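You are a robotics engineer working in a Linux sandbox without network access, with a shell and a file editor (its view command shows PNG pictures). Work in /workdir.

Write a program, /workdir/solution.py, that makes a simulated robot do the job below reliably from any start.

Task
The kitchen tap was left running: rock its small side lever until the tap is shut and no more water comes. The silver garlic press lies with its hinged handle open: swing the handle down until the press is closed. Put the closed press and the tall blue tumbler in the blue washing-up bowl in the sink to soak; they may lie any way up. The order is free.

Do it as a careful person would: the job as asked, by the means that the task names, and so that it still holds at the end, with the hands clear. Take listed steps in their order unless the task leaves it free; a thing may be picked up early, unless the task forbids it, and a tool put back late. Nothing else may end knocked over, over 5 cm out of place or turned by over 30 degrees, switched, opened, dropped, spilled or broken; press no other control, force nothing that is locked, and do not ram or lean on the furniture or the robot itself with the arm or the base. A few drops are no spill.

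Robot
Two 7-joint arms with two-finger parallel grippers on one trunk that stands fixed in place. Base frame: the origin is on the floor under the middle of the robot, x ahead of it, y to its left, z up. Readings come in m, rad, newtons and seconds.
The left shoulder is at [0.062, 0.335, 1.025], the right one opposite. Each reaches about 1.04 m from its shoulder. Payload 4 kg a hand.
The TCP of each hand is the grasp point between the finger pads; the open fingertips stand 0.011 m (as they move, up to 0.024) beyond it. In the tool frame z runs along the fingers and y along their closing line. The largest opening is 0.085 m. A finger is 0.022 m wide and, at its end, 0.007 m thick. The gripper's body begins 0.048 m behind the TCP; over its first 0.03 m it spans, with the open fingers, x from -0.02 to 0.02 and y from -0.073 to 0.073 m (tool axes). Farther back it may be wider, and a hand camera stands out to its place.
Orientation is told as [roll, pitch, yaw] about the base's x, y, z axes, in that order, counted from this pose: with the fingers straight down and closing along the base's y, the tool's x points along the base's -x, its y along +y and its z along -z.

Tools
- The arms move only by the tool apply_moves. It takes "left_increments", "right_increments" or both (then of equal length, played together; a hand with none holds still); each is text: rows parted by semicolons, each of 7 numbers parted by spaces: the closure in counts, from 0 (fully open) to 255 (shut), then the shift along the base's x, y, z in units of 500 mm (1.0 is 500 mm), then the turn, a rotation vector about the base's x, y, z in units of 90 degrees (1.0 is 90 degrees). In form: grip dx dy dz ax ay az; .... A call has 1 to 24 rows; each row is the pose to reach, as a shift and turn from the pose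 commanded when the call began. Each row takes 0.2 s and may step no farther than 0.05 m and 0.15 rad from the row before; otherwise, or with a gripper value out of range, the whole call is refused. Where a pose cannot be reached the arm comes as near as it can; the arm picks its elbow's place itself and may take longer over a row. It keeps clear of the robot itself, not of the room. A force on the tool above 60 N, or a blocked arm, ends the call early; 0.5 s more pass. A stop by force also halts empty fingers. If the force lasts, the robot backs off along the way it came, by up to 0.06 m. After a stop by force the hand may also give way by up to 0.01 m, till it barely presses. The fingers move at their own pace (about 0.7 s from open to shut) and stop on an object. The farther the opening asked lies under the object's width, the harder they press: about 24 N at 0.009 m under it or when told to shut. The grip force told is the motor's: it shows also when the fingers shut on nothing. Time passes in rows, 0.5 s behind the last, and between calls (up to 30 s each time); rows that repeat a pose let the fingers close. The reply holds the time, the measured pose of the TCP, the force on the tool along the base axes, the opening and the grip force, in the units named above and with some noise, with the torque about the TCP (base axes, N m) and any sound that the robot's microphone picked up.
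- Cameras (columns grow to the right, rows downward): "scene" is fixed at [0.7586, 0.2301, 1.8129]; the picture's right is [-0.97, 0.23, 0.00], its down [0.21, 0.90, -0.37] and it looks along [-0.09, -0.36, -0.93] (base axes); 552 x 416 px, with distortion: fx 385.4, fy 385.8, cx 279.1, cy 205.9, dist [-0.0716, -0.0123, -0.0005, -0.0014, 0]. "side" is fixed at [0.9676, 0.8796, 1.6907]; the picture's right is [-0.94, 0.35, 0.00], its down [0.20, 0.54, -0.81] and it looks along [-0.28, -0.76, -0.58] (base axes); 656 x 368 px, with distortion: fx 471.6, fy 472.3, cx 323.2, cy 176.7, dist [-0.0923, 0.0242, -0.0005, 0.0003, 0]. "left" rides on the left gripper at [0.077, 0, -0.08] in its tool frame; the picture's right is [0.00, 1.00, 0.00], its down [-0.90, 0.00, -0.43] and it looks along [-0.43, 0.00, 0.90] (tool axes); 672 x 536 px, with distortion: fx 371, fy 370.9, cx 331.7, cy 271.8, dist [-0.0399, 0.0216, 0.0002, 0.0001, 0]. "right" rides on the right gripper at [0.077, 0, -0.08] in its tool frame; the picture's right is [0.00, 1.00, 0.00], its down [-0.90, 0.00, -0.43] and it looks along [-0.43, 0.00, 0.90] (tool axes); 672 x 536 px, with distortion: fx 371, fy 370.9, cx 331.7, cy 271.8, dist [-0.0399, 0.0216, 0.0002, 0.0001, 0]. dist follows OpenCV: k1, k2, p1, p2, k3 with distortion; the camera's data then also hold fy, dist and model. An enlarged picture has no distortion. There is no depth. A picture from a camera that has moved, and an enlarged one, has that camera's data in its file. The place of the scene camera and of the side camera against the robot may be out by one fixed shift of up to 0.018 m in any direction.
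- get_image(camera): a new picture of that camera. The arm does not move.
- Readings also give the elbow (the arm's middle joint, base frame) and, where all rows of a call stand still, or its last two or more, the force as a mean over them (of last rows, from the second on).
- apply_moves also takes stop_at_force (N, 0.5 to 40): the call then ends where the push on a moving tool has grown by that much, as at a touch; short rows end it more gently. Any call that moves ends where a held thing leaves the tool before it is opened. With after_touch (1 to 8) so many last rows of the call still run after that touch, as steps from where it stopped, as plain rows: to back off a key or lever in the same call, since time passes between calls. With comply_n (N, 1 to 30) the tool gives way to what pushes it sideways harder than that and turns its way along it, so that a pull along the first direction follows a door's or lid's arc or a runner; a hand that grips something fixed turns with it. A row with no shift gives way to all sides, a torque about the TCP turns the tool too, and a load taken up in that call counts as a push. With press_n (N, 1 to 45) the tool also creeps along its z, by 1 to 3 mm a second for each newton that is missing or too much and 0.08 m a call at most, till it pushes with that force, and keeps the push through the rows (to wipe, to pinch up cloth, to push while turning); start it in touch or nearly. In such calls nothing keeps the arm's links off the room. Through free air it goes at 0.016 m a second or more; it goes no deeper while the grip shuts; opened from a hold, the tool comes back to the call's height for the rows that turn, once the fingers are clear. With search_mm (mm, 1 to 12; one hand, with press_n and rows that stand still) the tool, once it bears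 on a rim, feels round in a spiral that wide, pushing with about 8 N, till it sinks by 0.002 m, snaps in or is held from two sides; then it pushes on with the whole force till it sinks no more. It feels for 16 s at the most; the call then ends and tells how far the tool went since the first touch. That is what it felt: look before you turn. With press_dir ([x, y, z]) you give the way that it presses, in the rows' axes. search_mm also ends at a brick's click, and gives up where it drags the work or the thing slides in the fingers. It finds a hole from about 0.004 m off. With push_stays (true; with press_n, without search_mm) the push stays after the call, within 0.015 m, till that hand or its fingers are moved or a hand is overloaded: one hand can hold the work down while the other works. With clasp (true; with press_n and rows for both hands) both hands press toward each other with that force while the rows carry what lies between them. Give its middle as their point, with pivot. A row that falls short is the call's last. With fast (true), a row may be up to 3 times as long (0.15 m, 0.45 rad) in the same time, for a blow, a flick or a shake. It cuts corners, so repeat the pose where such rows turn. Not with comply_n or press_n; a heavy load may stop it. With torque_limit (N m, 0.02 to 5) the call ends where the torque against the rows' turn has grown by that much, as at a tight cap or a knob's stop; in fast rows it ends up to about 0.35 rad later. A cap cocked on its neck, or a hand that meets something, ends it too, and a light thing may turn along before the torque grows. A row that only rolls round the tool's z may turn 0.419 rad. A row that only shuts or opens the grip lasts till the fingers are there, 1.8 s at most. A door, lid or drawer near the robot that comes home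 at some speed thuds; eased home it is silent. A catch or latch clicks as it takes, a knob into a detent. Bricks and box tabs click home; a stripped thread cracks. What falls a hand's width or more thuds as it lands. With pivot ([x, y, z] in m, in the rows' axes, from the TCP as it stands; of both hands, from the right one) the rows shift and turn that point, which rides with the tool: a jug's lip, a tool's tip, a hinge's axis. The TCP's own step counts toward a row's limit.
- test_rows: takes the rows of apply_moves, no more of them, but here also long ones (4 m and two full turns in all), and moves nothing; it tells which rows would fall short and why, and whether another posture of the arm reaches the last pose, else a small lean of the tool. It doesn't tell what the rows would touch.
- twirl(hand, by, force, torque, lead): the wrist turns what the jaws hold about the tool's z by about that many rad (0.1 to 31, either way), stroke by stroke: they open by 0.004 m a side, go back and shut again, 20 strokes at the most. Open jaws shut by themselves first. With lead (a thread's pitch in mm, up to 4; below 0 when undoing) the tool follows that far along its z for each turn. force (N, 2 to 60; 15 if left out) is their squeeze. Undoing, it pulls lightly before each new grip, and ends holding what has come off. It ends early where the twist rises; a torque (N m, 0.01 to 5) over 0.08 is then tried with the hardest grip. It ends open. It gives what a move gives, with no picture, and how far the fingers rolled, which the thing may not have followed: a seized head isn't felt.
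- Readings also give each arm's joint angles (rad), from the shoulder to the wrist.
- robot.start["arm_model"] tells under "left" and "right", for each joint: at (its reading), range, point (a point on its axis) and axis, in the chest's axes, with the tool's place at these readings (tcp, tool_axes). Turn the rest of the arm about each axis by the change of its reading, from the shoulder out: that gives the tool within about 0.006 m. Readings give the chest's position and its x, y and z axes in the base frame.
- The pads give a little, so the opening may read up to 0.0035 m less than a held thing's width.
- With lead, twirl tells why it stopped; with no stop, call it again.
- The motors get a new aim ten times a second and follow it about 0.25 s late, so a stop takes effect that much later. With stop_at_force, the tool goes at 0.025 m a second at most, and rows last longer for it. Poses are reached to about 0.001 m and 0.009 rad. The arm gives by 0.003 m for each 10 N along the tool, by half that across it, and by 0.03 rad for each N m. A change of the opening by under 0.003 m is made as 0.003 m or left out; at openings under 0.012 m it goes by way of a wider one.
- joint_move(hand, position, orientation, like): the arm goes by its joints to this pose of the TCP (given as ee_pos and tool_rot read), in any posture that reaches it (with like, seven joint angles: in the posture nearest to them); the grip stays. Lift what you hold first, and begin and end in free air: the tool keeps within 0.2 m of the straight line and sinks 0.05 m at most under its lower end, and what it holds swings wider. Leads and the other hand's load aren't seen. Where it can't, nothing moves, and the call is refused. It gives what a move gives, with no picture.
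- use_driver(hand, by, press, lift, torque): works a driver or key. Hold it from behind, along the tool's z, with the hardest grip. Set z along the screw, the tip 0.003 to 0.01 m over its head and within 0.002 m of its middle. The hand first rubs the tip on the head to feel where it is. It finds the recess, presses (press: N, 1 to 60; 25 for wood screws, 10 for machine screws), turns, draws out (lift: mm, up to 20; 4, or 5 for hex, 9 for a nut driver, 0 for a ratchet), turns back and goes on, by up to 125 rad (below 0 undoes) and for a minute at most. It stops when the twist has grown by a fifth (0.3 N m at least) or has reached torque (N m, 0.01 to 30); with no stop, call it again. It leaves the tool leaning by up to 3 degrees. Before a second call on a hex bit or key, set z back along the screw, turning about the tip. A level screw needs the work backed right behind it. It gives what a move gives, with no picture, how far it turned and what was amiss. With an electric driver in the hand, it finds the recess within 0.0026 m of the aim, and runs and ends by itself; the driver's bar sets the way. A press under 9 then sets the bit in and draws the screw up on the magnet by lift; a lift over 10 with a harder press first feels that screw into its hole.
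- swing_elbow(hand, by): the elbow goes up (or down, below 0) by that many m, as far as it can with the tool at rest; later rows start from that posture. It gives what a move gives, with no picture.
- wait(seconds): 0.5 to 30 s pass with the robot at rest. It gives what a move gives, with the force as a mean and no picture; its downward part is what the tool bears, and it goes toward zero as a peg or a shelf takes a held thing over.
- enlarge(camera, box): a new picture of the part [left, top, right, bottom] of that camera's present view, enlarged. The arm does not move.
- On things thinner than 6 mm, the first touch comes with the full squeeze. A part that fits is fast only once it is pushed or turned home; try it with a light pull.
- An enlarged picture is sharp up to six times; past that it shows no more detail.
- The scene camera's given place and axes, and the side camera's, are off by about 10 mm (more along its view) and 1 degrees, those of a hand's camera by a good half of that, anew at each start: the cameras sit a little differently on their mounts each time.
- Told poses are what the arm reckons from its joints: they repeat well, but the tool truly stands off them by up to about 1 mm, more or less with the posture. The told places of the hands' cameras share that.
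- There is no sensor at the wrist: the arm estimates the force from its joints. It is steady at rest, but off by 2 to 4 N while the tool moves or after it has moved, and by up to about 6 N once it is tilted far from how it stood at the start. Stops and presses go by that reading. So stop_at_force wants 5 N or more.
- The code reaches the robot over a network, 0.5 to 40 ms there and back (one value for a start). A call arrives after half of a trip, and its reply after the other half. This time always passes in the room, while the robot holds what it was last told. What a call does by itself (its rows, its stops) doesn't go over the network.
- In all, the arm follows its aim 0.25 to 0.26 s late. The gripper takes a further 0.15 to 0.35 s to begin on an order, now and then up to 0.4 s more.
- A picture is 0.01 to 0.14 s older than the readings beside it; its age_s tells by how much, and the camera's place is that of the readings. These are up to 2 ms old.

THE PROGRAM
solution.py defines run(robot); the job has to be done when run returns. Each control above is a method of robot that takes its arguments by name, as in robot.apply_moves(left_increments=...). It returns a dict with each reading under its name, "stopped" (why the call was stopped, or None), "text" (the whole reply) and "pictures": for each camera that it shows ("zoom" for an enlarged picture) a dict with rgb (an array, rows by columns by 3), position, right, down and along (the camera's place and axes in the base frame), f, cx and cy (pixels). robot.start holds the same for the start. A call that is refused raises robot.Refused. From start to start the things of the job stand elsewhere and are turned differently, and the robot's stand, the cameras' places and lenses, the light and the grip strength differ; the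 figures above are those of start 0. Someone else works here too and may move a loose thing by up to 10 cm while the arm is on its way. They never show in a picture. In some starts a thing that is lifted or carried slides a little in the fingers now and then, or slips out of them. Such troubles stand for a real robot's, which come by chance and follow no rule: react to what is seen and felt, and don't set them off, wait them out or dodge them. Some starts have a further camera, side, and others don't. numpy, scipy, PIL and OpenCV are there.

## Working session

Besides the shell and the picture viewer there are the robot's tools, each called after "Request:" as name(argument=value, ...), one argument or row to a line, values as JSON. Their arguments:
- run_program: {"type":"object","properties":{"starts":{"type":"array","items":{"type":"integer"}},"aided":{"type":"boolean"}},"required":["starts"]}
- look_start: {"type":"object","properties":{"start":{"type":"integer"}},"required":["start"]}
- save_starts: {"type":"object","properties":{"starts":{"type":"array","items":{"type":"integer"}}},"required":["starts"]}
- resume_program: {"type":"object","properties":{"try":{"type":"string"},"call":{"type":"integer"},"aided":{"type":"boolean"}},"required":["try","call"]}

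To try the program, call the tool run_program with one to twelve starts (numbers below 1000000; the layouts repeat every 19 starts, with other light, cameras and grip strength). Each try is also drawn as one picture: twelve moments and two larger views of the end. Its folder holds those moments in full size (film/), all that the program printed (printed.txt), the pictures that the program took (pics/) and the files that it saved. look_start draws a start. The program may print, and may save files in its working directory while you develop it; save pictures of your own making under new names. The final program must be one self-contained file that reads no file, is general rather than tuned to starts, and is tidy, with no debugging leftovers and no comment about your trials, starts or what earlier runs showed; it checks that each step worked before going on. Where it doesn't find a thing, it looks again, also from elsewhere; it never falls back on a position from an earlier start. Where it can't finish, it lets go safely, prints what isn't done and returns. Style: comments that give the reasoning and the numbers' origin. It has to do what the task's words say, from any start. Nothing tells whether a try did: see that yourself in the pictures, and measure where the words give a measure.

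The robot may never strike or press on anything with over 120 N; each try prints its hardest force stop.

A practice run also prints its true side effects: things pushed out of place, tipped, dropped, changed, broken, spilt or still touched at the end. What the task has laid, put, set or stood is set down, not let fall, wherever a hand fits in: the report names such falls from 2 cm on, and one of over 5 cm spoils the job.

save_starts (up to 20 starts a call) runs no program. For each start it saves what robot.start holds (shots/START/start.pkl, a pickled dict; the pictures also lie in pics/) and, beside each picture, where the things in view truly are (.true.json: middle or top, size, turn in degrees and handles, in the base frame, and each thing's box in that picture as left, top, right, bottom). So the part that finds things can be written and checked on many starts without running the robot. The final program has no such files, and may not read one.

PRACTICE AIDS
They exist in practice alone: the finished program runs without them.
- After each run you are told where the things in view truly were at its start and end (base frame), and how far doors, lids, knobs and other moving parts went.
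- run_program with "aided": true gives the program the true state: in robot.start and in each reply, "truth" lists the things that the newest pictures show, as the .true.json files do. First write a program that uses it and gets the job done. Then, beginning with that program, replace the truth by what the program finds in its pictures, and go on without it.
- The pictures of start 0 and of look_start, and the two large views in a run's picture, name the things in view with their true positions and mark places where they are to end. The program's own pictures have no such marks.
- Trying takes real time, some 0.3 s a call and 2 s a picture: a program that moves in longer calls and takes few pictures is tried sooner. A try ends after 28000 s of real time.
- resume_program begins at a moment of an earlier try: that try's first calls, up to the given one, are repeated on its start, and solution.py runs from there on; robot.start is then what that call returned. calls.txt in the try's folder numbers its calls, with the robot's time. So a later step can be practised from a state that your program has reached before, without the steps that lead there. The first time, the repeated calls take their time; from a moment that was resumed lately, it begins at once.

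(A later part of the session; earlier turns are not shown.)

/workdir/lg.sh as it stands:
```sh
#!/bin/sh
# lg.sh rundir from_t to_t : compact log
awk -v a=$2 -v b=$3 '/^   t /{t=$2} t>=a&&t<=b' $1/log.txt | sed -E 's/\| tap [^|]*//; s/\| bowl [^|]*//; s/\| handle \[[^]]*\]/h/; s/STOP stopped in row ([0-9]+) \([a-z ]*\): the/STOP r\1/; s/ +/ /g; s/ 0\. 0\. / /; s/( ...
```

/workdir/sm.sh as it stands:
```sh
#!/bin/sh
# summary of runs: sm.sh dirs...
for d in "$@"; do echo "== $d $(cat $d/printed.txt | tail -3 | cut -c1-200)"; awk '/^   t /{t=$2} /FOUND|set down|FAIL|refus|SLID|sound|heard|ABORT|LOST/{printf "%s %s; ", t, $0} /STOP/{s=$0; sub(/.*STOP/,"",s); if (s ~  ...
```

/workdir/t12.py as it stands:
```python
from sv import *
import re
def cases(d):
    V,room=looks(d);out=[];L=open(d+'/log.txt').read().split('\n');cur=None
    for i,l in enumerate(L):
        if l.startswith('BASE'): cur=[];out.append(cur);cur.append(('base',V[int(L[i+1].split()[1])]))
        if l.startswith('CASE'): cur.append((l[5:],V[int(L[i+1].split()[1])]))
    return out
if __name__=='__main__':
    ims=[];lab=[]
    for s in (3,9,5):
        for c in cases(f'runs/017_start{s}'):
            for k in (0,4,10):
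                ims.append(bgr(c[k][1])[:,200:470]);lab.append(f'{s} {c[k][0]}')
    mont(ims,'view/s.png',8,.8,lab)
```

```bash
cd /workdir && sed -n 271,530p src/g_job.py; cat dev_tail.py
```

```text
        position, axes = approach.goal(thing.pose)
        if not hand.travel(position + approach.stages[0], axes):
            return False
        for stage in approach.stages:
            trail.append(hand.pose)
            pose = thing.fit([hand.look()], thing.pose) if reach(stage) else None
            if pose is None:
                break
            shift = thing.distance(pose, thing.pose)
            thing.note(pose)
            if shift > 0.02 or not reach(stage):        # one view errs by less than that: it has been moved
                break
        else:
            return True
        for pose in trail[:0:-1]:
            hand.glide(*pose, step=0.015)
        return False

    # -- The tap -------------------------------------------------------------------------------------------
    def shut_tap(self):
        """Press the lever down with the shut fingertips. A grip would drag it up again as the arm gives way."""
        hand, room = self.right, self.room
        axes = tool(room.heading + 5 * DEG, 48 * DEG)           # passes between the tap's column and the soap

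        def on_lever(angle):
            # The fingertips' far edge rests on the rod, three quarters of the way out.
            along = lever_direction(angle)
            contact = TAP_PIVOT + 0.06 * along + LEVER_RADIUS * np.array([along[2], 0, -along[0]])
            return room.point(*contact) + axes @ (FINGER_HALF_WIDTH, 0, -fingertip(0.0)), axes

        hand.set_opening(0.0)
        for view in self.look_round(hand, TAP_STATIONS[:1] + TAP_STATIONS * 2):
            angle, stream = find_lever([view], room), stream_strength(view, room)
            note('stream', stream)  # DEV
            if angle is None or stream is None:
                continue
            if angle < 4 * DEG and stream < 0.35:               # running water gives 0.6 or more
                return
            # From 10 degrees short of the lever to 12 past its stop, where the force ends the stroke.
            stroke = [on_lever(a) for a in np.arange(angle + 10 * DEG, -12 * DEG, -2 * DEG)]
            start, station = stroke[0][0], hand.pose
            if not (hand.glide(start - 0.04 * axes[:, 2], axes) or hand.glide(start, stop_at_force=10)):
                hand.play(stroke[1:], stop_at_force=10)
                hand.glide(start, step=0.015)
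            hand.glide(start - 0.04 * axes[:, 2], step=0.02)
            hand.glide(*station)
        raise Unfinished("the water does not stop")

    # -- Closing the press ---------------------------------------------------------------------------------
    def closing_stroke(self):
        """A function that gives the tool's poses for swinging the handle shut, with the tool where it has room."""
        hand, press = self.right, self.press

        def on_handle(pose, angle, axes):
            """The tool's pose with the shut fingertips, 22 by 14 mm, on the handle's back."""
            _, _, _, upper, back = press_axes(np.r_[pose[:6], angle])
            # A steep handle is pushed near its end, or the end would meet the gripper's body.
            contact = pose[:3] + np.interp(angle, (65 * DEG, 85 * DEG), (0.125, 0.16)) * upper + PRESS_TOP * back
            edge = np.clip(-2 * back @ axes, -1, 1) * (FINGER_HALF_WIDTH, 0.007, 0)
            return contact - axes @ (edge + fingertip(0.0) * Z), axes

        def stroke(pose, heading, tilt):
            # From 12 degrees short of the handle to 5 past shut, where the force ends the stroke.
            angles = np.linspace(pose[6] + 12 * DEG, -5 * DEG, 24)
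            return [on_handle(pose, angle, tool(pose[3] + heading, tilt * DEG)) for angle in angles]

        def gap(option):
            poses = stroke(press.pose, *option)
            way_in = [(poses[0][0] + up * Z, poses[0][1]) for up in (0.06, 0.06, 0.0)]
            return min(hand.clearance(way_in, 0.0), hand.clearance(poses[::3], 0.0, ignore=[press.name]), 0.012)

        # Best is a tool that leans only in the handle's own plane, and so can't push the press sideways.
        in_plane = [(heading, tilt) for tilt in (0, 15, -10, 28) for heading in (0, np.pi)]
        any_way = [(self.room.heading - press.pose[3] + heading * DEG, tilt)
                   for tilt in (10, 20, 30) for heading in (0, -30, 30, -60, 60, -90, 90)]
        best = max(in_plane + any_way, key=gap)
        note('close option', best, gap(best))  # DEV
        if gap(best) < 0.002:
            raise Unfinished("there is no room to reach the press's handle")
        return partial(stroke, heading=best[0], tilt=best[1])

    def close_press(self):
        """Swing the handle down with the shut fingertips, then look how far that has come."""
        hand, press, stroke = self.right, self.press, self.closing_stroke()
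        hand.set_opening(0.0)
        if self.home_in(press, Approach(lambda pose: stroke(pose)[0], np.outer((0.06, 0.03, 0.0), Z))):
            hand.play(stroke(press.pose), stop_at_force=TOUCH + 2)
            press.note(np.r_[press.pose[:6], 0])
            self.withdraw(hand, Z)
        self.locate(press)

    # -- Bringing a thing to the bowl ----------------------------------------------------------------------
    def withdraw(self, hand, back):
        """Draw the hand back the way it came in, then up out of the sink."""
        hand.glide(hand.position + 0.09 * back, step=0.015)
        if hand.position[2] < SINK_Z + 0.06:
            hand.glide(np.r_[hand.position[:2], SINK_Z + 0.06])

    def bowl_poses(self, thing, held):
        """Poses of the tool that lay the thing in the middle of the bowl: level and easy to reach first."""
        along, middle, load = thing.axis(held), thing.middle(held), thing.balls(held)
        tilt = np.arctan(along[2] / along[0])
        outward = heading_of(self.room.bowl - thing.hand.shoulder[:2])
        # Sloping by 20 degrees, it still comes to rest with its middle only 3 cm above where it will lie.
        for slope in np.array([0, 7, -7, 14, -14, 20, -20]) * DEG:
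            options = [turn(lean * DEG * level(heading)) @ tool(heading, tilt + slope)
                       for heading in outward + np.arange(0, 360, 15) * DEG for lean in thing.leans]
            options.sort(key=lambda axes: np.linalg.norm(axes[:, 2] - tool(outward, 28 * DEG)[:, 2]))
            for axes in options[:4 * len(thing.leans)]:
                cloud = placed(load, np.zeros(3), axes)
                yield np.r_[self.room.bowl - (axes @ middle)[:2], thing.bowl_floor - (cloud[:, 2] - cloud[:, 3]).min()], axes

    def plan_carry(self, thing, held, start, lifts):
        """A clear way from the tool's pose `start` to above the bowl, and the pose in the bowl; or None."""
        hand, room, load = thing.hand, self.room, thing.balls(held)
        ignore = [other.name for other in (self.press, self.tumbler) if other is thing or other.is_in_bowl()]
        # The bowl is at the end of the arm's reach, so the way down into it slants outward.
        entry = Z - 0.2 * level(heading_of(room.bowl - hand.shoulder[:2]))
        targets = list(itertools.islice((
            (position, axes) for position, axes in self.bowl_poses(thing, held)
            if hand.clearance([(position + up * entry, axes) for up in (0.12, 0.06, 0.01)], thing.opening, load, ignore) > 0.005), 4))
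        cloud = placed(load, *start)
        for lift, (position, axes) in itertools.product(lifts, targets):
            z = start[0][2] + SINK_Z + lift - (cloud[:, 2] - cloud[:, 3]).min()
            first, over, last = np.r_[start[0][:2], z], position + (z - position[2]) * entry, (position + 0.12 * entry, axes)
            # Best is to cross the basin's edge in front of the bowl, where there is no gap to fall into.
            here, there = room.local(first)[1], room.local(over)[1]
            fronts = [room.point(-0.075, np.clip(here, there - near, there + near), z) for near in (0.05, 0.15)]
            # It keeps its way up until it is over the bowl, and only swings round meanwhile.
            spin = heading_of(axes[:, 2]) - heading_of(start[1][:, 2])
            swung = [turn(angle * Z) @ start[1] for angle in (spin, 0.3 * spin, 0.0, -0.45, 0.45, -0.7)]
            routes = [[(first, start[1]), (front, early), (over, lean)] for front in fronts for lean in swung for early in (lean, start[1])]
            direct = [[(first, start[1]), (over, lean)] for lean in swung]
            for stops in [[start]] * int(np.linalg.norm((start[0] - over)[:2]) < 0.04) + direct if room.over_basin(first, 0.04) else routes + direct:
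                way = stops[:1] + [pose for a, b in zip(stops, stops[1:] + [last]) for pose in swing(a, b)]
                if hand.clearance(way, thing.width, load, ignore) > 0.007:
                    return way, (position, axes)
        return None

    def choose_approach(self, thing):
        """The first of the thing's approaches that is clear and leaves a way on to the bowl."""
        for lift, approach in itertools.product(thing.lifts, thing.approaches()):
            position, axes = approach.goal(thing.pose)
            way_in = [(position + stage + 0.004 * Z, axes) for stage in (approach.stages[0], *approach.stages)]
            if (thing.hand.clearance(way_in, thing.opening, ignore=[thing.name]) > 0.003
                    and self.plan_carry(thing, thing.in_tool(thing.pose, position, axes), (position, axes), [lift])):
                return approach
        raise Unfinished(f"there is no clear way to take the {thing.name} to the bowl")

    def watch(self, thing):
        """Look at the held thing and note its place in the fingers. Tells whether it has slid there."""
        views = [thing.hand.look(), thing.watcher.look()]
        held = thing.fit_held(views)
        slid = held is not None and thing.distance(held, thing.held) > 0.008
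        if slid:
            note('SLID', round(thing.distance(held, thing.held), 4))  # DEV
            thing.held = held
        return slid

    def carry(self, thing):
        """Carry the held thing into the bowl and down until it touches, unless the grip is lost or spoilt first."""
        hand, room = thing.hand, self.room
        self.watch(thing)
        gripped = thing.held
        for attempt in range(ATTEMPTS):
            spoilt = thing.distance(thing.held, gripped) > thing.play or abs(hand.opening - thing.width) > 0.006
            if hand.opening < 0.004 or spoilt and not room.over_basin(hand.position, 0.02):
                return
            plan = self.plan_carry(thing, thing.held, hand.pose, thing.lifts)
            if plan is None:
                return
            way, (position, axes) = plan
            for pose in way:
                # Over the worktop a thing that has slid would catch on the sink, so the force is watched.
                # Tipping the tool takes the wrist close to straight, where only a move by the joints is safe.
                tipping = pose[1][2] @ hand.axes[2] < np.cos(3 * DEG)
                stopped = hand.follow([pose]) if tipping else hand.glide(*pose, stop_at_force=TOUCH)
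                if self.watch(thing) or stopped:
                    break
            else:
                bowl = room.bowl
                self.see_bowl([thing.hand.look(), thing.watcher.look()])
                if np.linalg.norm(room.bowl - bowl) > 0.008:
                    continue
                hand.glide(position - 0.015 * Z, step=0.01, stop_at_force=TOUCH)
                note('set down', hand.position - position)  # DEV
                # A touch far above the floor is the bowl's wall, not a place to let go.
                if hand.position[2] < position[2] + 0.025 or hand.opening < 0.004 or attempt > ATTEMPTS // 2:
                    return
                hand.glide(*way[-1], step=0.015)
                self.watch(thing)

    def let_go(self, thing):
        """Open the hand, but not before what it holds rests on something. Returns where the thing should be."""
        hand, pose = thing.hand, thing.slipped(np.zeros((1, 6)))[0]
        cloud = thing.balls(pose)
        floor = thing.bowl_floor if self.room.over_basin(thing.middle(pose)) else WORKTOP_Z
        height = (cloud[:, 2] - cloud[:, 3]).min() - floor
        if hand.opening > 0.004 and height > (0.025 if floor < WORKTOP_Z else 0.002):
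            hand.glide(hand.position - (height + 0.005) * Z, step=0.01, stop_at_force=TOUCH)
        pose, thing.held = thing.slipped(np.zeros((1, 6)))[0], None
        hand.set_opening(thing.opening)
        return pose, floor

    def bring(self, thing):
        """One attempt to take the thing and lay it in the bowl. It ends with the thing's pose seen anew."""
        hand, approach = thing.hand, self.choose_approach(thing)
        for station in WATCH_STATIONS[thing.watcher.name]:
            if self.visit(thing.watcher, station):
                break
        hand.set_opening(thing.opening)
        if self.home_in(thing, approach):
            hand.set_opening(0.0)
            thing.held = thing.in_tool(thing.pose, *hand.pose)
            if abs(hand.opening - thing.width) < 0.005:
                self.carry(thing)
            thing.note(thing.settled(*self.let_go(thing)))
            self.withdraw(hand, -hand.axes[:, 2] if self.room.over_basin(hand.position) else unit(approach.stages[-2]))
        self.locate(thing)

    def put_in_bowl(self, thing):
        self.locate(thing)
        for _ in range(ATTEMPTS):
            if thing is self.press and not thing.is_closed():
                self.close_press()
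            elif thing.is_in_bowl():
                return
            else:
                self.bring(thing)
        raise Unfinished("the attempts are used up")

    def attempt(self, step, failure):
        """Carry out a step and park both hands. Tells whether the step worked, and prints what isn't done."""
        try:
            step()
            return True
        except Unfinished as reason:
            print(f"Not done: {failure}, because {reason}.")
            return False
        finally:
            for hand in (self.left, self.right):
                hand.travel(*hand.rest_pose())


def run(robot):
    job = Job(robot)
    if job.attempt(job.survey, "the whole job"):
        job.attempt(job.shut_tap, "shutting the tap")
        job.attempt(partial(job.put_in_bowl, job.press), "closing the garlic press and putting it in the bowl")
        job.attempt(partial(job.put_in_bowl, job.tumbler), "putting the tumbler in the bowl")
    dev_end(job)  # DEV


import pickle
LOOKS=[]
def dev_look(hand,reply):
    pic=dict(reply['pictures'][hand.name]);pic['rgb']=cv2.imencode('.png',pic['rgb'])[1]
    tr=[t for t in reply.get('truth',[]) if 'press' in t['name'] or 'tumbler' in t['name'] or 'bowl' in t['name'] or 'tap' in t['name']]
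    LOOKS.append((hand.name,pic,hand.position,hand.axes,hand.opening,[],tr))
    out=[]
    for t in tr:
        k=t['name'].split()[-1];v=(t['centre'],t.get('now'),t.get('yaw'),t.get('tilt'))
        if LAST.get(k)!=v:
            LAST[k]=v;out.append('| %s %s'%(k,t['now']) if 'now' in t else '| %s %s %s %s'%(k,t['centre'],t.get('yaw'),t.get('tilt')))
    note('LOOK',len(LOOKS)-1,hand.name[0],*out)
LAST={}
def dev_end(job):
    pickle.dump({'looks':LOOKS,'mounts':{h.name:h.mount for h in (job.left,job.right)},'frame':job.room.pose},open('looks.pkl','wb'))
LOG=open('log.txt','w')
def note(*a): print(*a,file=LOG,flush=True)
```

```bash
cd /workdir && ls runs | tail -12; ./sm.sh runs/018_start6 runs/018_start11 runs/018_start9; cat ds.py; cat t21.py
```

```text
016_start2
016_start6
017_start11
017_start3
017_start5
017_start9
018_start11
018_start13
018_start14
018_start2
018_start6
018_start9
== runs/018_start6 
56.9 tumbler [0.516 0.441 1.003 ]; 76.4 r STOP F; 92.6 press [ 0.603 -0.501 0.924 1.647 1.048]; 120.1 r STOP F; 135.3 press [ 0.601 -0.502 0.924 1.643 0.002]; 159.9 SLID 0.069; 176.7 press [ 0.607 -0.500 0.924 1.740 0. ]; 192.6 SLID 0.039; 196.3 SLID 0.034; 214.2 press [ 0.633 -0.492 0.924 1.983 0.018]; 269.2 r STOP F; 269.2 set down [-0.000 -0.000 0.000]; 280.0 press [0.863 0.002 0.759 3.533 0. ]; 298.4 tumbler [0.516 0.441 1.003 ]; 388.2 l STOP F; 388.2 set down [-0.002 0.001 0.007]; 400.8 tumbler [ 0.778 -0.032 0.802 1.371 1.535]; 
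== runs/018_start11 
56.8 tumbler [0.564 0.498 1.003 ]; 116.8 press [ 0.506 -0.243 0.924 4.637 1.081]; 141.4 r STOP F; 156.6 press [ 0.493 -0.425 0.924 1.498 0. ]; 187.8 press [ 0.525 -0.261 0.924 5.530 0. ]; 205.2 r STOP stopped in row 2 (right hand): the held thing left the tool; the commanded pose is now the; 205.2 SLID 0.032; 218.8 press [ 0.524 -0.263 0.924 5.547 0. ]; 247.1 SLID 0.008; 249.6 r STOP F; 261.9 press [ 0.496 -0.117 0.924 0.090 0. ]; 306.4 r STOP F; 306.4 set down [-0.000 -0.000 -0.001]; 316.8 press [0.713 0.026 0.759 0.513 0. ]; 335.2 tumbler [0.564 0.498 1.003 ]; 423.9 l STOP F; 423.9 set down [-0.002 0.001 0.008]; 437.7 tumbler [0.770 0.065 0.804 1.481 1.557]; 
== runs/018_start9 
56.4 tumbler [0.547 0.557 1.003 ]; 74.9 r STOP F; 90.5 press [ 0.575 -0.340 0.924 2.004 1.047]; 118.3 r STOP F; 133.8 press [ 0.576 -0.340 0.924 2.005 0.062]; 182.6 SLID 0.008; 194.6 r STOP F; 194.6 set down [-0.001 -0.000 -0.007]; 205.3 press [ 0.861 0.105 0.759 -2.647 0. ]; 223.5 tumbler [0.548 0.557 1.003 ]; 312.6 l STOP F; 312.6 set down [-0.002 0.001 0.008]; 325.8 tumbler [0.790 0.065 0.805 1.475 1.536 ]; 
# episodes of locate() with truth, from aided logs
from sv import *
import re
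def tpose(T):
    t=T['garlic press'];yaw=np.radians(t['yaw']);u=np.array([np.sin(yaw),-np.cos(yaw),0]);c=np.array(t['centre'])
    return np.r_[(c-.084*u)[:2],c[2]+.008,heading_of(u),0,0,np.radians(T['garlic press handle']['now']) if 'garlic press handle' in T else np.nan]
def episodes(d,name='press'):
    V,room=looks(d);L=open(d+'/log.txt').read().split('\n');out=[];ids=[]
    T={}
    for v in V: T=dict(T,**v.truth);v.T=T
    for l in L:
        if l.startswith('LOOK'): ids.append(int(l.split()[1]))
        if l.startswith('bowl ['): room.bowl=np.array(l[6:-1].split(),float)
        if l.startswith('FOUND') and name in l:
            vs=[]
            for i in ids[::-1]:
                if V[i].tcp[2]<1.04 or len(vs)>=4 or not any(np.linalg.norm(room.point(*s[:3])-V[i].tcp)<.005 for s in (RIGHT_STATIONS+BOWL_STATIONS['right'] if name=='press' else LEFT_STATIONS+BOWL_STATIONS['left'])): break
                vs.insert(0,i)
            out.append((vs,np.array(re.search(r'\[(.*)\]',l).group(1).split(),float)))
        if l.startswith('FOUND'): ids=[]
    return V,room,out
from ds import *
class H: pass
for d in sys.argv[1:]:
    V,room,E=episodes(d);h=H();h.room=room;done=set()
    for ids,found in E:
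        if len(ids)<2: continue
        vs=[V[i] for i in ids];tp=tpose(vs[-1].T)
        key=tuple(tp.round(3))
        if key in done: continue
        done.add(key)
        p=Press(h,h);p.pose=tp;t0=time.time();sink=tp[2]<.85
        g=[x for v in vs for x in (p.guess(v,np.repeat(room.bowl,2)+[-.05,.05,-.05,.05],p.bowl_floor) if sink else p.guess(v,room.area(p.worktop),WORKTOP_Z))]
        r=p.pick(vs,g)
        if r is None: print(d[5:],ids,'NONE',tp);continue
        flip=[fit_press(vs,best_of(press_outline,x,vs)) for x in press_variants(r)][1]
        m=lambda q: 0 if q is None else merit(*agreement(press_outline,q[None],vs))[0]
        print(d[5:],ids,'sink'*int(sink),'err %.1f hd %.1f ang %.1f/%.1f'%(1000*np.linalg.norm(r[:2]-tp[:2]),((r[3]-tp[3])/DEG+180)%360-180,r[6]/DEG,tp[6]/DEG),[round(float(np.divide(*agreement(press_outline,r[None],[v]))[0]),2) for v in vs],'merit %.0f flip %.0f  %.0fs'%(m(r),m(flip),time.time()-t0),flush=True)
```

```bash
cd /workdir && ./lg.sh runs/018_start13 395 520 150 | grep -v '^fit' | head -120
```

```text
 t 396.5 [0.3992 0.5603 1.0256] w 0.0851 [3. 2. 1.] [-1.4 0.8 -0.1 1.8 -1. 1.7 2.6] 
LOOK 45 l
 t 400.5 [0.4574 0.4996 1.0129] w 0.0851 [2. 2. 0.] [-1.2 0.8 -0.1 1.9 -1.2 1.5 2.7] 
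LOOK 46 l
 t 402.5 [0.4818 0.4769 1.0088] w 0.0851 [ 2. 4. -1.] [-1.2 0.7 -0.2 2. -1.2 1.5 2.7] 
LOOK 47 l
 t 404.8 [0.5097 0.4483 1.0026] w 0.0851 [ 1. 5. -1.] [-1.1 0.8 -0.2 2. -1.3 1.4 2.7] 
LOOK 48 l
 t 406.9 [0.5094 0.4485 1.0027] w 0.0644 [ 1. 5. -1.] [-1.1 0.8 -0.2 2. -1.3 1.4 2.7] 
LOOK 49 l
LOOK 50 r
held [ 3.4824 -0.4062 12.0874] [-0.6174 -1.6068 0.6639] 136 0.62
SLID 0.0146
 t 408.5 [0.509 0.4484 1.0186] w 0.0648 [ 2. 2. -2.] [-1.1 0.7 -0.2 2. -1.3 1.4 2.7] 
LOOK 51 l | tumbler [0.51, 0.447, 1.011] 125.0 6
LOOK 52 r
held [-3.9734 2.4319 1.4733] [-0.1027 -7.1193 0.7166] 142 0.66
SLID 0.0122
 t 409.6 [0.5092 0.4484 1.024 ] w 0.0648 [ 2. 3. -2.] [-1.1 0.7 -0.2 2. -1.3 1.4 2.7] 
LOOK 53 l | tumbler [0.51, 0.447, 1.016] 125.0 6
LOOK 54 r
held [-0.2713 -0.0613 0.2286] [-0.1008 0.2336 -0.0832] 138 0.64
 t 415.0 [0.5282 0.3408 1.0237] w 0.0648 [ 2. 3. -1.] [-0.9 0.7 -0.3 2.1 -1.4 1.3 2.7] 
LOOK 55 l | tumbler [0.528, 0.339, 1.016] 117.0 6
LOOK 56 r
held [0.1555 0.7831 0.7375] [-0.0545 0.7019 -0.4113] 146 0.67
 t 420.1 [0.5467 0.2345 1.0235] w 0.0648 [ 2. 4. -1.] [-0.7 0.7 -0.4 2. -1.4 1.2 2.7] 
LOOK 57 l | tumbler [0.547, 0.233, 1.016] 107.0 6
LOOK 58 r
held [-1.8056 -0.4325 -2.1355] [ 6.3766 1.0461 -1.1631] 139 0.64
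 t 425.4 [0.5662 0.1278 1.0241] w 0.0648 [ 2. 3. -1.] [-0.5 0.8 -0.4 1.9 -1.5 1.1 2.6] 
LOOK 59 l | tumbler [0.566, 0.126, 1.016] 99.0 6
LOOK 60 r
held [-1.0155 -1.2845 -3.0946] [ 1.3647 0.83 -1.4188] 140 0.66
 t 429.9 [0.6544 0.102 1.0234] w 0.0648 [1. 3. 0.] [-0.4 0.9 -0.4 1.6 -1.5 1.1 2.5] 
LOOK 61 l | tumbler [0.654, 0.1, 1.015] 99.0 6
LOOK 62 r
held [-0.9835 -0.6029 -2.9725] [-0.2616 1.0942 -0.2796] 138 0.64
 t 434.4 [0.7431 0.0777 1.0232] w 0.0648 [ 2. 4. -0.] [-0.3 1. -0.4 1.3 -1.4 1.1 2.2] 
LOOK 63 l | tumbler [0.741, 0.081, 1.014] 99.0 5
LOOK 64 r
held [-4.3174 0.9046 -9.7397] [-0.1044 2.9986 -0.7761] 144 0.7
SLID 0.0139
 t 435.6 [0.7431 0.0777 1.0241] w 0.0648 [ 2. 4. -0.] [-0.3 1. -0.4 1.3 -1.4 1.1 2.2] 
LOOK 65 l | tumbler [0.741, 0.081, 1.015] 99.0 5
LOOK 66 r
held [0.328 0.2151 0.3494] [ 0.0491 0.1128 -0.2389] 145 0.7
 t 437.5 [0.7477 0.0743 0.9983] w 0.0648 [ 2. 2. -0.] [-0. 0.9 -0. 1.3 -1.4 1.1 2.5] 
LOOK 67 l | tumbler [0.748, 0.081, 0.99] 102.0 29
LOOK 68 r
held [8.6299 1.068 0.5121] [-0.5987 1.3004 -1.019 ] 133 0.64
SLID 0.0095
 t 439.1 [0.7481 0.0746 1.0126] w 0.0648 [ 3. 2. -1.] [-0. 0.9 -0. 1.3 -1.4 1.1 2.5] 
LOOK 69 l | tumbler [0.748, 0.081, 1.005] 102.0 29
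LOOK 70 r
held [-0.7752 0.2324 -0.7606] [ 0.0315 -0.2848 -0.0429] 134 0.65
 t 440.6 [0.7408 0.074 1.0123] w 0.0648 [ 2. 3. -1.] [ 0. 0.7 -0.1 1.6 -1.8 0.8 2.7] 
LOOK 71 l | tumbler [0.739, 0.081, 1.004] 118.0 29
LOOK 72 r
held [-5.1097 -0.9942 -2.3517] [ 0.1687 0.1713 -0.0668] 138 0.67
 t 443.5 [0.7442 0.073 0.9942] w 0.0648 [ 2. 1. -0.] [ 0.1 0.7 -0. 1.6 -1.6 0.6 2. ] 
LOOK 73 l | tumbler [0.739, 0.078, 0.987] 121.0 27
LOOK 74 r | tumbler [0.738, 0.078, 0.987] 121.0 27
held [-7.9412 0.1388 -3.0319] [0.0005 0.5093 0.2164] 128 0.63
SLID 0.0088
 t 444.6 [0.7442 0.0731 0.9939] w 0.0648 [ 2. 1. -0.] [ 0.1 0.7 -0. 1.6 -1.6 0.6 2. ] 
LOOK 75 l | tumbler [0.738, 0.078, 0.986] 121.0 27
LOOK 76 r
held [-0.1032 0.0197 -0.1328] [ 0.1746 -0.1468 0.2955] 129 0.63
 t 448.0 [0.7484 0.0734 0.9749] w 0.0648 [ 2. 2. -0.] [ 0.2 0.7 0. 1.5 -1.3 0.5 1.3] 
LOOK 77 l | tumbler [0.739, 0.075, 0.969] 127.0 42
LOOK 78 r
held [-3.3252 -1.3537 0.5729] [-0.4538 -0.6935 -0.3727] 124 0.69
 t 452.0 [0.7525 0.074 0.9554] w 0.0648 [ 1. 2. -1.] [ 0.3 0.7 0. 1.4 -0.8 0.4 0.2] 
LOOK 79 l | tumbler [0.741, 0.072, 0.954] 143.0 57
LOOK 80 r
held [-4.5551 -0.5212 -2.0128] [-0.0891 4.7548 -0.2823] 112 0.59
SLID 0.0091
 t 453.2 [0.7525 0.0741 0.9555] w 0.0648 [ 1. 2. -1.] [ 0.3 0.7 0. 1.4 -0.8 0.4 0.2] 
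LOOK 81 l | tumbler [0.741, 0.072, 0.955] 143.0 57
LOOK 82 r
held [0.1392 0.1767 0.1274] [ 0.0076 0.1143 -0.0276] 112 0.59
 t 454.9 [0.7547 0.0717 0.9493] w 0.0648 [ 1. 1. -1.] [ 0.3 0.7 0. 1.4 -0.6 0.4 0.4] 
LOOK 83 l | tumbler [0.743, 0.073, 0.947] 139.0 46
LOOK 84 r
held [ 2.0461 -0.5426 -1.6051] [ 0.4597 -0.2808 -0.0384] 111 0.68
 t 456.5 [0.7559 0.0693 0.9434] w 0.0648 [ 2. 2. -1.] [ 0.3 0.7 0. 1.3 -0.4 0.5 0.6] 
LOOK 85 l | tumbler [0.746, 0.074, 0.941] 135.0 43
LOOK 86 r
held [ 3.0389 -1.3567 -2.5864] [ 0.5998 -0.4333 0.0347] 135 0.66
 t 458.1 [0.7586 0.0677 0.9381] w 0.0648 [ -1.] [ 0.3 0.8 -0. 1.3 -0.2 0.5 0.7] 
LOOK 87 l | tumbler [0.75, 0.075, 0.936] 133.0 49
LOOK 88 r
held [ 4.7765 -1.4022 -3.0535] [-1.5542 -0.4263 0.4773] 143 0.71
 t 459.8 [0.7605 0.0656 0.9322] w 0.0648 [-0. 0. -1.] [ 0.3 0.8 -0. 1.2 -0.1 0.6 0.9] 
LOOK 89 l | tumbler [0.754, 0.075, 0.931] 132.0 60
LOOK 90 r
held [ 6.998 -0.7659 -6.5143] [1.0023 0.1089 0.4129] 95 0.48
SLID 0.0096
 t 460.9 [0.7604 0.0657 0.9324] w 0.0648 [-0. 0. -1.] [ 0.3 0.8 -0. 1.2 -0.1 0.6 0.9] 
LOOK 91 l | tumbler [0.754, 0.075, 0.932] 132.0 60
LOOK 92 r
held [-0.4633 -0.7766 0.5287] [ 0.0953 -0.1019 0.4117] 100 0.5
 t 463.1 [0.7628 0.0658 0.9257] w 0.0648 [ -1.] [ 0.3 0.8 -0. 1.1 -0.1 0.7 1.3] 
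LOOK 93 l | tumbler [0.76, 0.076, 0.927] 128.0 72
LOOK 94 r
held [20.9171 -0.2452 28.0382] [-0.0456 29.4089 -0.1367] 77 0.31
 t 465.2 [0.765 0.0663 0.9186] w 0.0648 [ 0. -0. -0.] [ 0.3 0.9 -0. 1. -0. 0.8 1.7] 
LOOK 95 l | tumbler [0.766, 0.076, 0.922] 125.0 82
LOOK 96 r
held [ -5.5087 6.651 -28.4288] [ 0.2834 26.7053 4.5922] 89 0.59
SLID 0.062
 t 471.3 [0.7658 0.0655 0.7985] w 0.0648 [3. 1. 3.] [ 0.3 1. -0. 1.1 -0. 0.6 1.7] 
 t 472.6 [0.7648 0.0664 0.7964] w 0.0847 [ 1. 0. -0.] [ 0.3 1. -0. 1.1 -0. 0.6 1.7] 
 t 474.5 [0.7293 0.0822 0.8771] w 0.0847 [ 1. 2. -1.] [ 0.3 0.8 -0. 1.3 -0. 0.6 1.7] 
 t 475.6 [0.7298 0.0824 0.9667] w 0.0847 [ 1. 0. -2.] [ 0.3 0.7 -0. 1.1 -0. 0.8 1.7] 
 t 481.2 [0.7107 0.1023 1.0603] w 0.0847 [1. 2. 0.] [ 0.3 0.5 0. 1.4 -0.1 0.6 0.1] 
LOOK 97 l | tumbler [0.781, 0.068, 0.772] -21.0 88
bowl [0.7845 0.0669]
 t 484.4 [0.6809 0.1818 1.1403] w 0.0847 [ 1. 1. -1.] [ 0. 0.3 -0. 1.4 -0.5 0.8 0.8] 
```

```bash
cd /workdir && cat sv.py; cat t14.py | head -40; cat lk.py; ./sm.sh runs/018_start2; ./lg.sh runs/018_start6 150 200 150 | grep -v '^fit' | head -70
```

```text
from dev import *
import sys,time
from mont import mont
exec(''.join(open(f).read() for f in sorted(glob.glob('src/[a-g]_*.py'))))
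np.set_printoptions(precision=4,suppress=True,linewidth=200)
def survey(i):
    d=sorted(glob.glob(f'runs/*_start{i}/survey.pkl'))[-1]
    log=pickle.load(open(d,'rb'))
    V={}
    for h in('left','right'):
        V[h]=[]
        for pic,pos,ax,op in log[h]:
            pic['rgb']=cv2.imdecode(pic['rgb'],1)
            V[h].append(View(pic,np.zeros(6),[pos+c@ax.T for c in finger_clouds(op)]))
    T={t['name']:t for t in log['truth']}
    for f in glob.glob(f'shots/{i}/pics/*.true.json'):
        for t in json.load(open(f))['things']: T[t['name']]=t
    K=np.array([.637,T['washing-up bowl']['centre'][1]-.163,0])
    if os.path.exists(f'mounts/{i}.npy'):
        m=np.load(f'mounts/{i}.npy')
        for h,mm in zip(('left','right'),m):
            for v in V[h]: v.remount(mm)
    return V,T,K,log['rough']
def draw(im,view,outline,pose,col=(0,255,0),s=1):
    p,d,w=outline(np.array([pose],float),view.position)
    px=view.pixels(p[0]);d2=unit(view.pixels(p[0]+.001*d[0])-px)
    for q,e,ww in zip(px,d2,w[0]):
        if ww==0 or abs(q).max()>3000: continue
        q=(q+.5)*s-.5
        cv2.line(im,tuple(np.round((q-e*1.0*s)*16).astype(int)),tuple(np.round((q+e*1.0*s)*16).astype(int)),col if ww>0 else (0,0,255),1,cv2.LINE_AA,4)
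    return im
def bgr(v,s=1): 
    im=v.rgb[:,:,::-1].copy()
    return im if s==1 else cv2.resize(im,None,fx=s,fy=s,interpolation=cv2.INTER_CUBIC)
def true_press(T):
    t=T['garlic press'];yaw=np.radians(t['yaw_deg'] if 'yaw_deg' in t else t['turn_deg'] if 'turn_deg' in t else t['yaw'])
    u=np.array([np.sin(yaw),-np.cos(yaw),0]);c=np.array(t['centre'])
    h=c-.084*u
    return np.array([h[0],h[1],heading_of(u)])
def crop(v,pts,im=None,s=3,pad=25):
    px=v.pixels(np.array(pts));lo=np.maximum(px.min(0)-pad,0).astype(int);hi=(px.max(0)+pad).astype(int)
    if im is None: im=bgr(v,s)
    c=im[lo[1]*s:hi[1]*s,lo[0]*s:hi[0]*s]
    return c if c.size else np.zeros((10,10,3),np.uint8)
def looks(d):
    L=pickle.load(open(d+'/looks.pkl','rb'));out=[]
    for name,pic,pos,ax,op,load,tr in L['looks']:
        pic['rgb']=cv2.imdecode(pic['rgb'],1)
        cl=finger_clouds(op)
        if len(load): cl.append(np.vstack([load[:,:3]+1.3*load[:,3:]*w for w in (X,-X,Y,-Y)]))
        v=View(pic,L['mounts'][name],[pos+c@ax.T for c in cl]);v.truth={t['name']:t for t in tr};v.tcp=pos;v.tool=ax;out.append(v)
    return out,Room(L['frame'])
class Fake:
    def __init__(s,i): s.start=pickle.load(open(f'shots/{i}/start.pkl','rb'));s.start.setdefault('stopped',None)
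def note(*a): pass
from t12 import *
P=pickle.load(open('held_truth.pkl','rb'))
sets=[(s,c) for s in (3,9,5) for c in cases(f'runs/017_start{s}')]
def back_outline(poses,eye):
    along,across,up,upper,back=press_axes(poses);hinge=poses[:,:3]
    start,end=hinge+PRESS_TOP*back+0.0045*upper,hinge+PRESS_TOP*back+PRESS_LENGTH*upper
    cup = hinge + PRESS_CUP_X * along + (PRESS_CUP_Z - PRESS_HINGE_Z) * up
    pts,dirs,_=circle(cup,up,PRESS_CUP_R,40)
    side=np.abs(dot(pts-cup[:,None],across[:,None]))[...,0]>0.0115
    parts=[(pts,dirs,side*WC)]
    for s in (1,-1):
        parts+=[line(start+s*0.0085*across-0.002*back,end+s*0.0085*across-0.002*back,30),line(start+s*0.0057*across,end+s*0.0057*across,30,WI),
                line(start+s*0.003*across+.004*upper,end+s*0.003*across-.004*upper,30,-WN),line(start+s*0.0115*across+.05*upper,end+s*0.0115*across,22,-WN)]
    for e in (start,end-0.001*back,hinge-0.005*along+0.006*up):
        parts.append(line(e-0.005*across,e+0.005*across,4,WE))
    return join(parts)
class H: pass
def thing(v,held):
    h=H();h.pose=(v.tcp,v.tool);h.room=None
    t=Press(h,[]);t.held=held;return t
def fit(t,v,wide,bias,pen):
    def outline(slips,eye): return back_outline(t.slipped(slips),eye)
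    along = np.r_[t.axis(t.held), 0, 0, 0]
    across, pivot = np.r_[np.cross(along[:3], Y), 0, 0, 0], np.r_[0, 0, 0, Y]
    if across[2]<0: across=-across
    def score(sl):
        tot,si=agreement(outline,sl,[v]);return tot/(si+bias)-pen*np.hypot(np.linalg.norm(sl[:,:3],axis=1),.06*np.linalg.norm(sl[:,3:],axis=1))
    best=np.zeros(6)
    if wide:
        g=np.array([d*across+a*pivot+l*along for d in np.arange(-.004,.0321,.002) for a in np.arange(-.36,.361,.04) for l in np.arange(-.016,.0161,.004)])
        sc=score(g);seeds=[np.zeros(6)]+list(g[np.argsort(-sc)[:3]])
    else: seeds=[best]
    res=[]
    for b in seeds:
        rnd=np.random.default_rng(0);spread=np.array((0.002,0.0003 if wide else .001,0.002,0.003 if wide else .01,0.02,0.003 if wide else .01))
        for _ in range(8):
            ps=b+spread*rnd.standard_normal((60,6))*rnd.random((60,1))*1.7;ps[0]=b
            sc=score(ps);o=np.argsort(-sc);b=ps[o[0]];spread=.5*spread+.5*np.sqrt(np.mean((ps[o[:6]]-b)**2,0))
        res.append((sc[o[0]],b))
    sc,b=max(res,key=lambda r:r[0])
from sv import *
V,room=looks(sys.argv[1]);ids=list(map(int,sys.argv[2:]))
mont([bgr(V[i]) for i in ids],'view/s.png',4 if len(ids)>6 else 3,.6 if len(ids)>6 else .75,[str(i) for i in ids])
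== runs/018_start2 Not done: closing the garlic press and putting it in the bowl, because the garlic press was not found.
57.2 tumbler [0.524 0.312 1.003 ]; 76.6 r STOP F; 92.8 press [ 0.531 -0.520 0.924 0.853 1.038]; 118.0 r STOP F; 131.0 press [ 0.531 -0.519 0.924 0.845 0. ]; 161.9 SLID 0.089; 178.9 press [ 0.588 -0.416 0.924 1.745 0.054]; 202.7 press [ 0.598 -0.504 0.924 1.788 0.026]; 228.6 SLID 0.030; 244.2 press [ 0.638 -0.304 0.924 2.628 0. ]; 291.5 r STOP F; 291.5 set down [-0.001 -0.000 0.000]; 414.9 tumbler [0.524 0.312 1.003 ]; 501.7 l STOP F; 501.7 set down [-0.002 0.000 0.007]; 514.2 tumbler [ 0.790 -0.033 0.805 1.365 1.550]; 
 t 152.2 [ 0.5963 -0.4279 0.993 ] w 0.0448 [ 1. -0. -1.] [ 0.1 0.6 0.1 1.3 0.4 1.3 -1.7] 
LOOK 18 r
 t 154.0 [ 0.597 -0.4272 0.9631] w 0.0448 [ 1. -2. -1.] [ 0.1 0.6 0.1 1.4 0.4 1.2 -1.7] 
LOOK 19 r
 t 155.8 [ 0.5971 -0.4266 0.933 ] w 0.0448 [ 1. -1. 0.] [ 0.1 0.6 0.1 1.4 0.4 1.1 -1.8] 
LOOK 20 r
 t 157.6 [ 0.5968 -0.4267 0.9328] w 0.0179 [ 0. -2. 0.] [ 0.1 0.6 0.1 1.4 0.4 1.1 -1.8] 
LOOK 21 r | handle -0.0 | press [0.596, -0.418, 0.916] -176.0 0
LOOK 22 l
held [ 0.8276 -0.1709 -2.8431] [-0.3628 0.2728 0.3839] 87 0.5
 t 159.9 [ 0.5966 -0.4264 0.9659] w 0.0179 [ 1. -2. -3.] [ 0.1 0.6 0. 1.4 0.4 1.2 -1.7] 
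LOOK 23 r | handle -0.0 | press [0.596, -0.418, 0.949] -176.0 0
LOOK 24 l
held [-31.1957 -0.0093 14.4297] [ 1.331 -26.976 -0.2443] 103 0.51
SLID 0.0698
 t 161.8 [ 0.5967 -0.4263 0.9658] w 0.0456 [ 1. -1. -1.] [ 0.1 0.6 0. 1.4 0.4 1.2 -1.7] 
 t 163.7 [ 0.5961 -0.4267 1.0566] w 0.0456 [ 0. -2. -2.] [ 0.1 0.5 0. 1.2 0.4 1.4 -1.6] 
 t 168.9 [ 0.5077 -0.3153 1.2001] w 0.0456 [ 0. -2. -1.] [-0. 0. -0.1 1.4 0. 1.2 -0. ] 
LOOK 25 r | handle -0.0 | press [0.594, -0.417, 0.916] -170.0 0
 t 176.7 [ 0.5078 -0.2351 1.1701] w 0.0456 [ 0. -3. -2.] [ 0.7 0.2 -0. 1.6 0.9 1.4 -1.7] 
LOOK 26 r
FOUND garlic press [ 0.6072 -0.5003 0.924 1.7405 0. ]
 t 181.6 [ 0.5078 -0.2353 1.1701] w 0.0456 [ 0. -3. -2.] [ 0.7 0.2 -0. 1.6 0.9 1.4 -1.7] 
 t 183.9 [ 0.5943 -0.4271 1.0426] w 0.0456 [ 1. -1. -0.] [ 0.1 0.5 0. 1.3 0.4 1.3 -1.6] 
LOOK 27 r
 t 184.7 [ 0.5947 -0.4234 1.043 ] w 0.0456 [ 1. -2. 0.] [ 0.1 0.5 0. 1.3 0.4 1.3 -1.6] 
 t 187.2 [ 0.5945 -0.4247 0.9933] w 0.0456 [ 1. -2. 1.] [ 0.1 0.6 0.1 1.4 0.4 1.2 -1.6] 
LOOK 28 r
 t 189.1 [ 0.5947 -0.4236 0.9631] w 0.0456 [ 0. -2. -0.] [ 0.1 0.6 0.1 1.4 0.4 1.1 -1.7] 
LOOK 29 r
 t 190.9 [ 0.5942 -0.4245 0.9325] w 0.0456 [-0. -2. 0.] [ 0.1 0.6 0. 1.5 0.5 1. -1.7] 
LOOK 30 r
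 t 192.6 [ 0.5944 -0.4243 0.9329] w 0.0179 [ 1. -2. 0.] [ 0.1 0.6 0. 1.5 0.5 1.1 -1.7] 
LOOK 31 r | handle -0.0 | press [0.593, -0.417, 0.916] -170.0 0
LOOK 32 l | press [0.593, -0.417, 0.916] -171.0 0
held [ 2.9879 1.4922 14.6524] [ -2.0639 -20.6344 2.0588] 103 0.53
SLID 0.0392
 t 196.3 [ 0.5945 -0.4243 1.0021] w 0.0179 [ 1. -1. -2.] [ 0.1 0.5 0. 1.4 0.4 1.2 -1.6] 
LOOK 33 r | handle -0.0 | press [0.593, -0.417, 0.985] -171.0 0
LOOK 34 l
held [24.4346 0.1355 8.3521] [ 0.1437 -10.1674 -0.2653] 108 0.52
SLID 0.0342
 t 198.4 [ 0.594 -0.4244 0.9734] w 0.0179 [ 1. -0. -2.] [ 0.1 0.6 0. 1.4 0.4 1.1 -1.6] 
 t 199.9 [ 0.5945 -0.4247 0.9736] w 0.0456 [ 0. -1. -1.] [ 0.1 0.6 0. 1.4 0.4 1.1 -1.6] 
```

```bash
cd /workdir && python lk.py runs/018_start6 21 22 23 24 33 34
```

```text
(no output)
```

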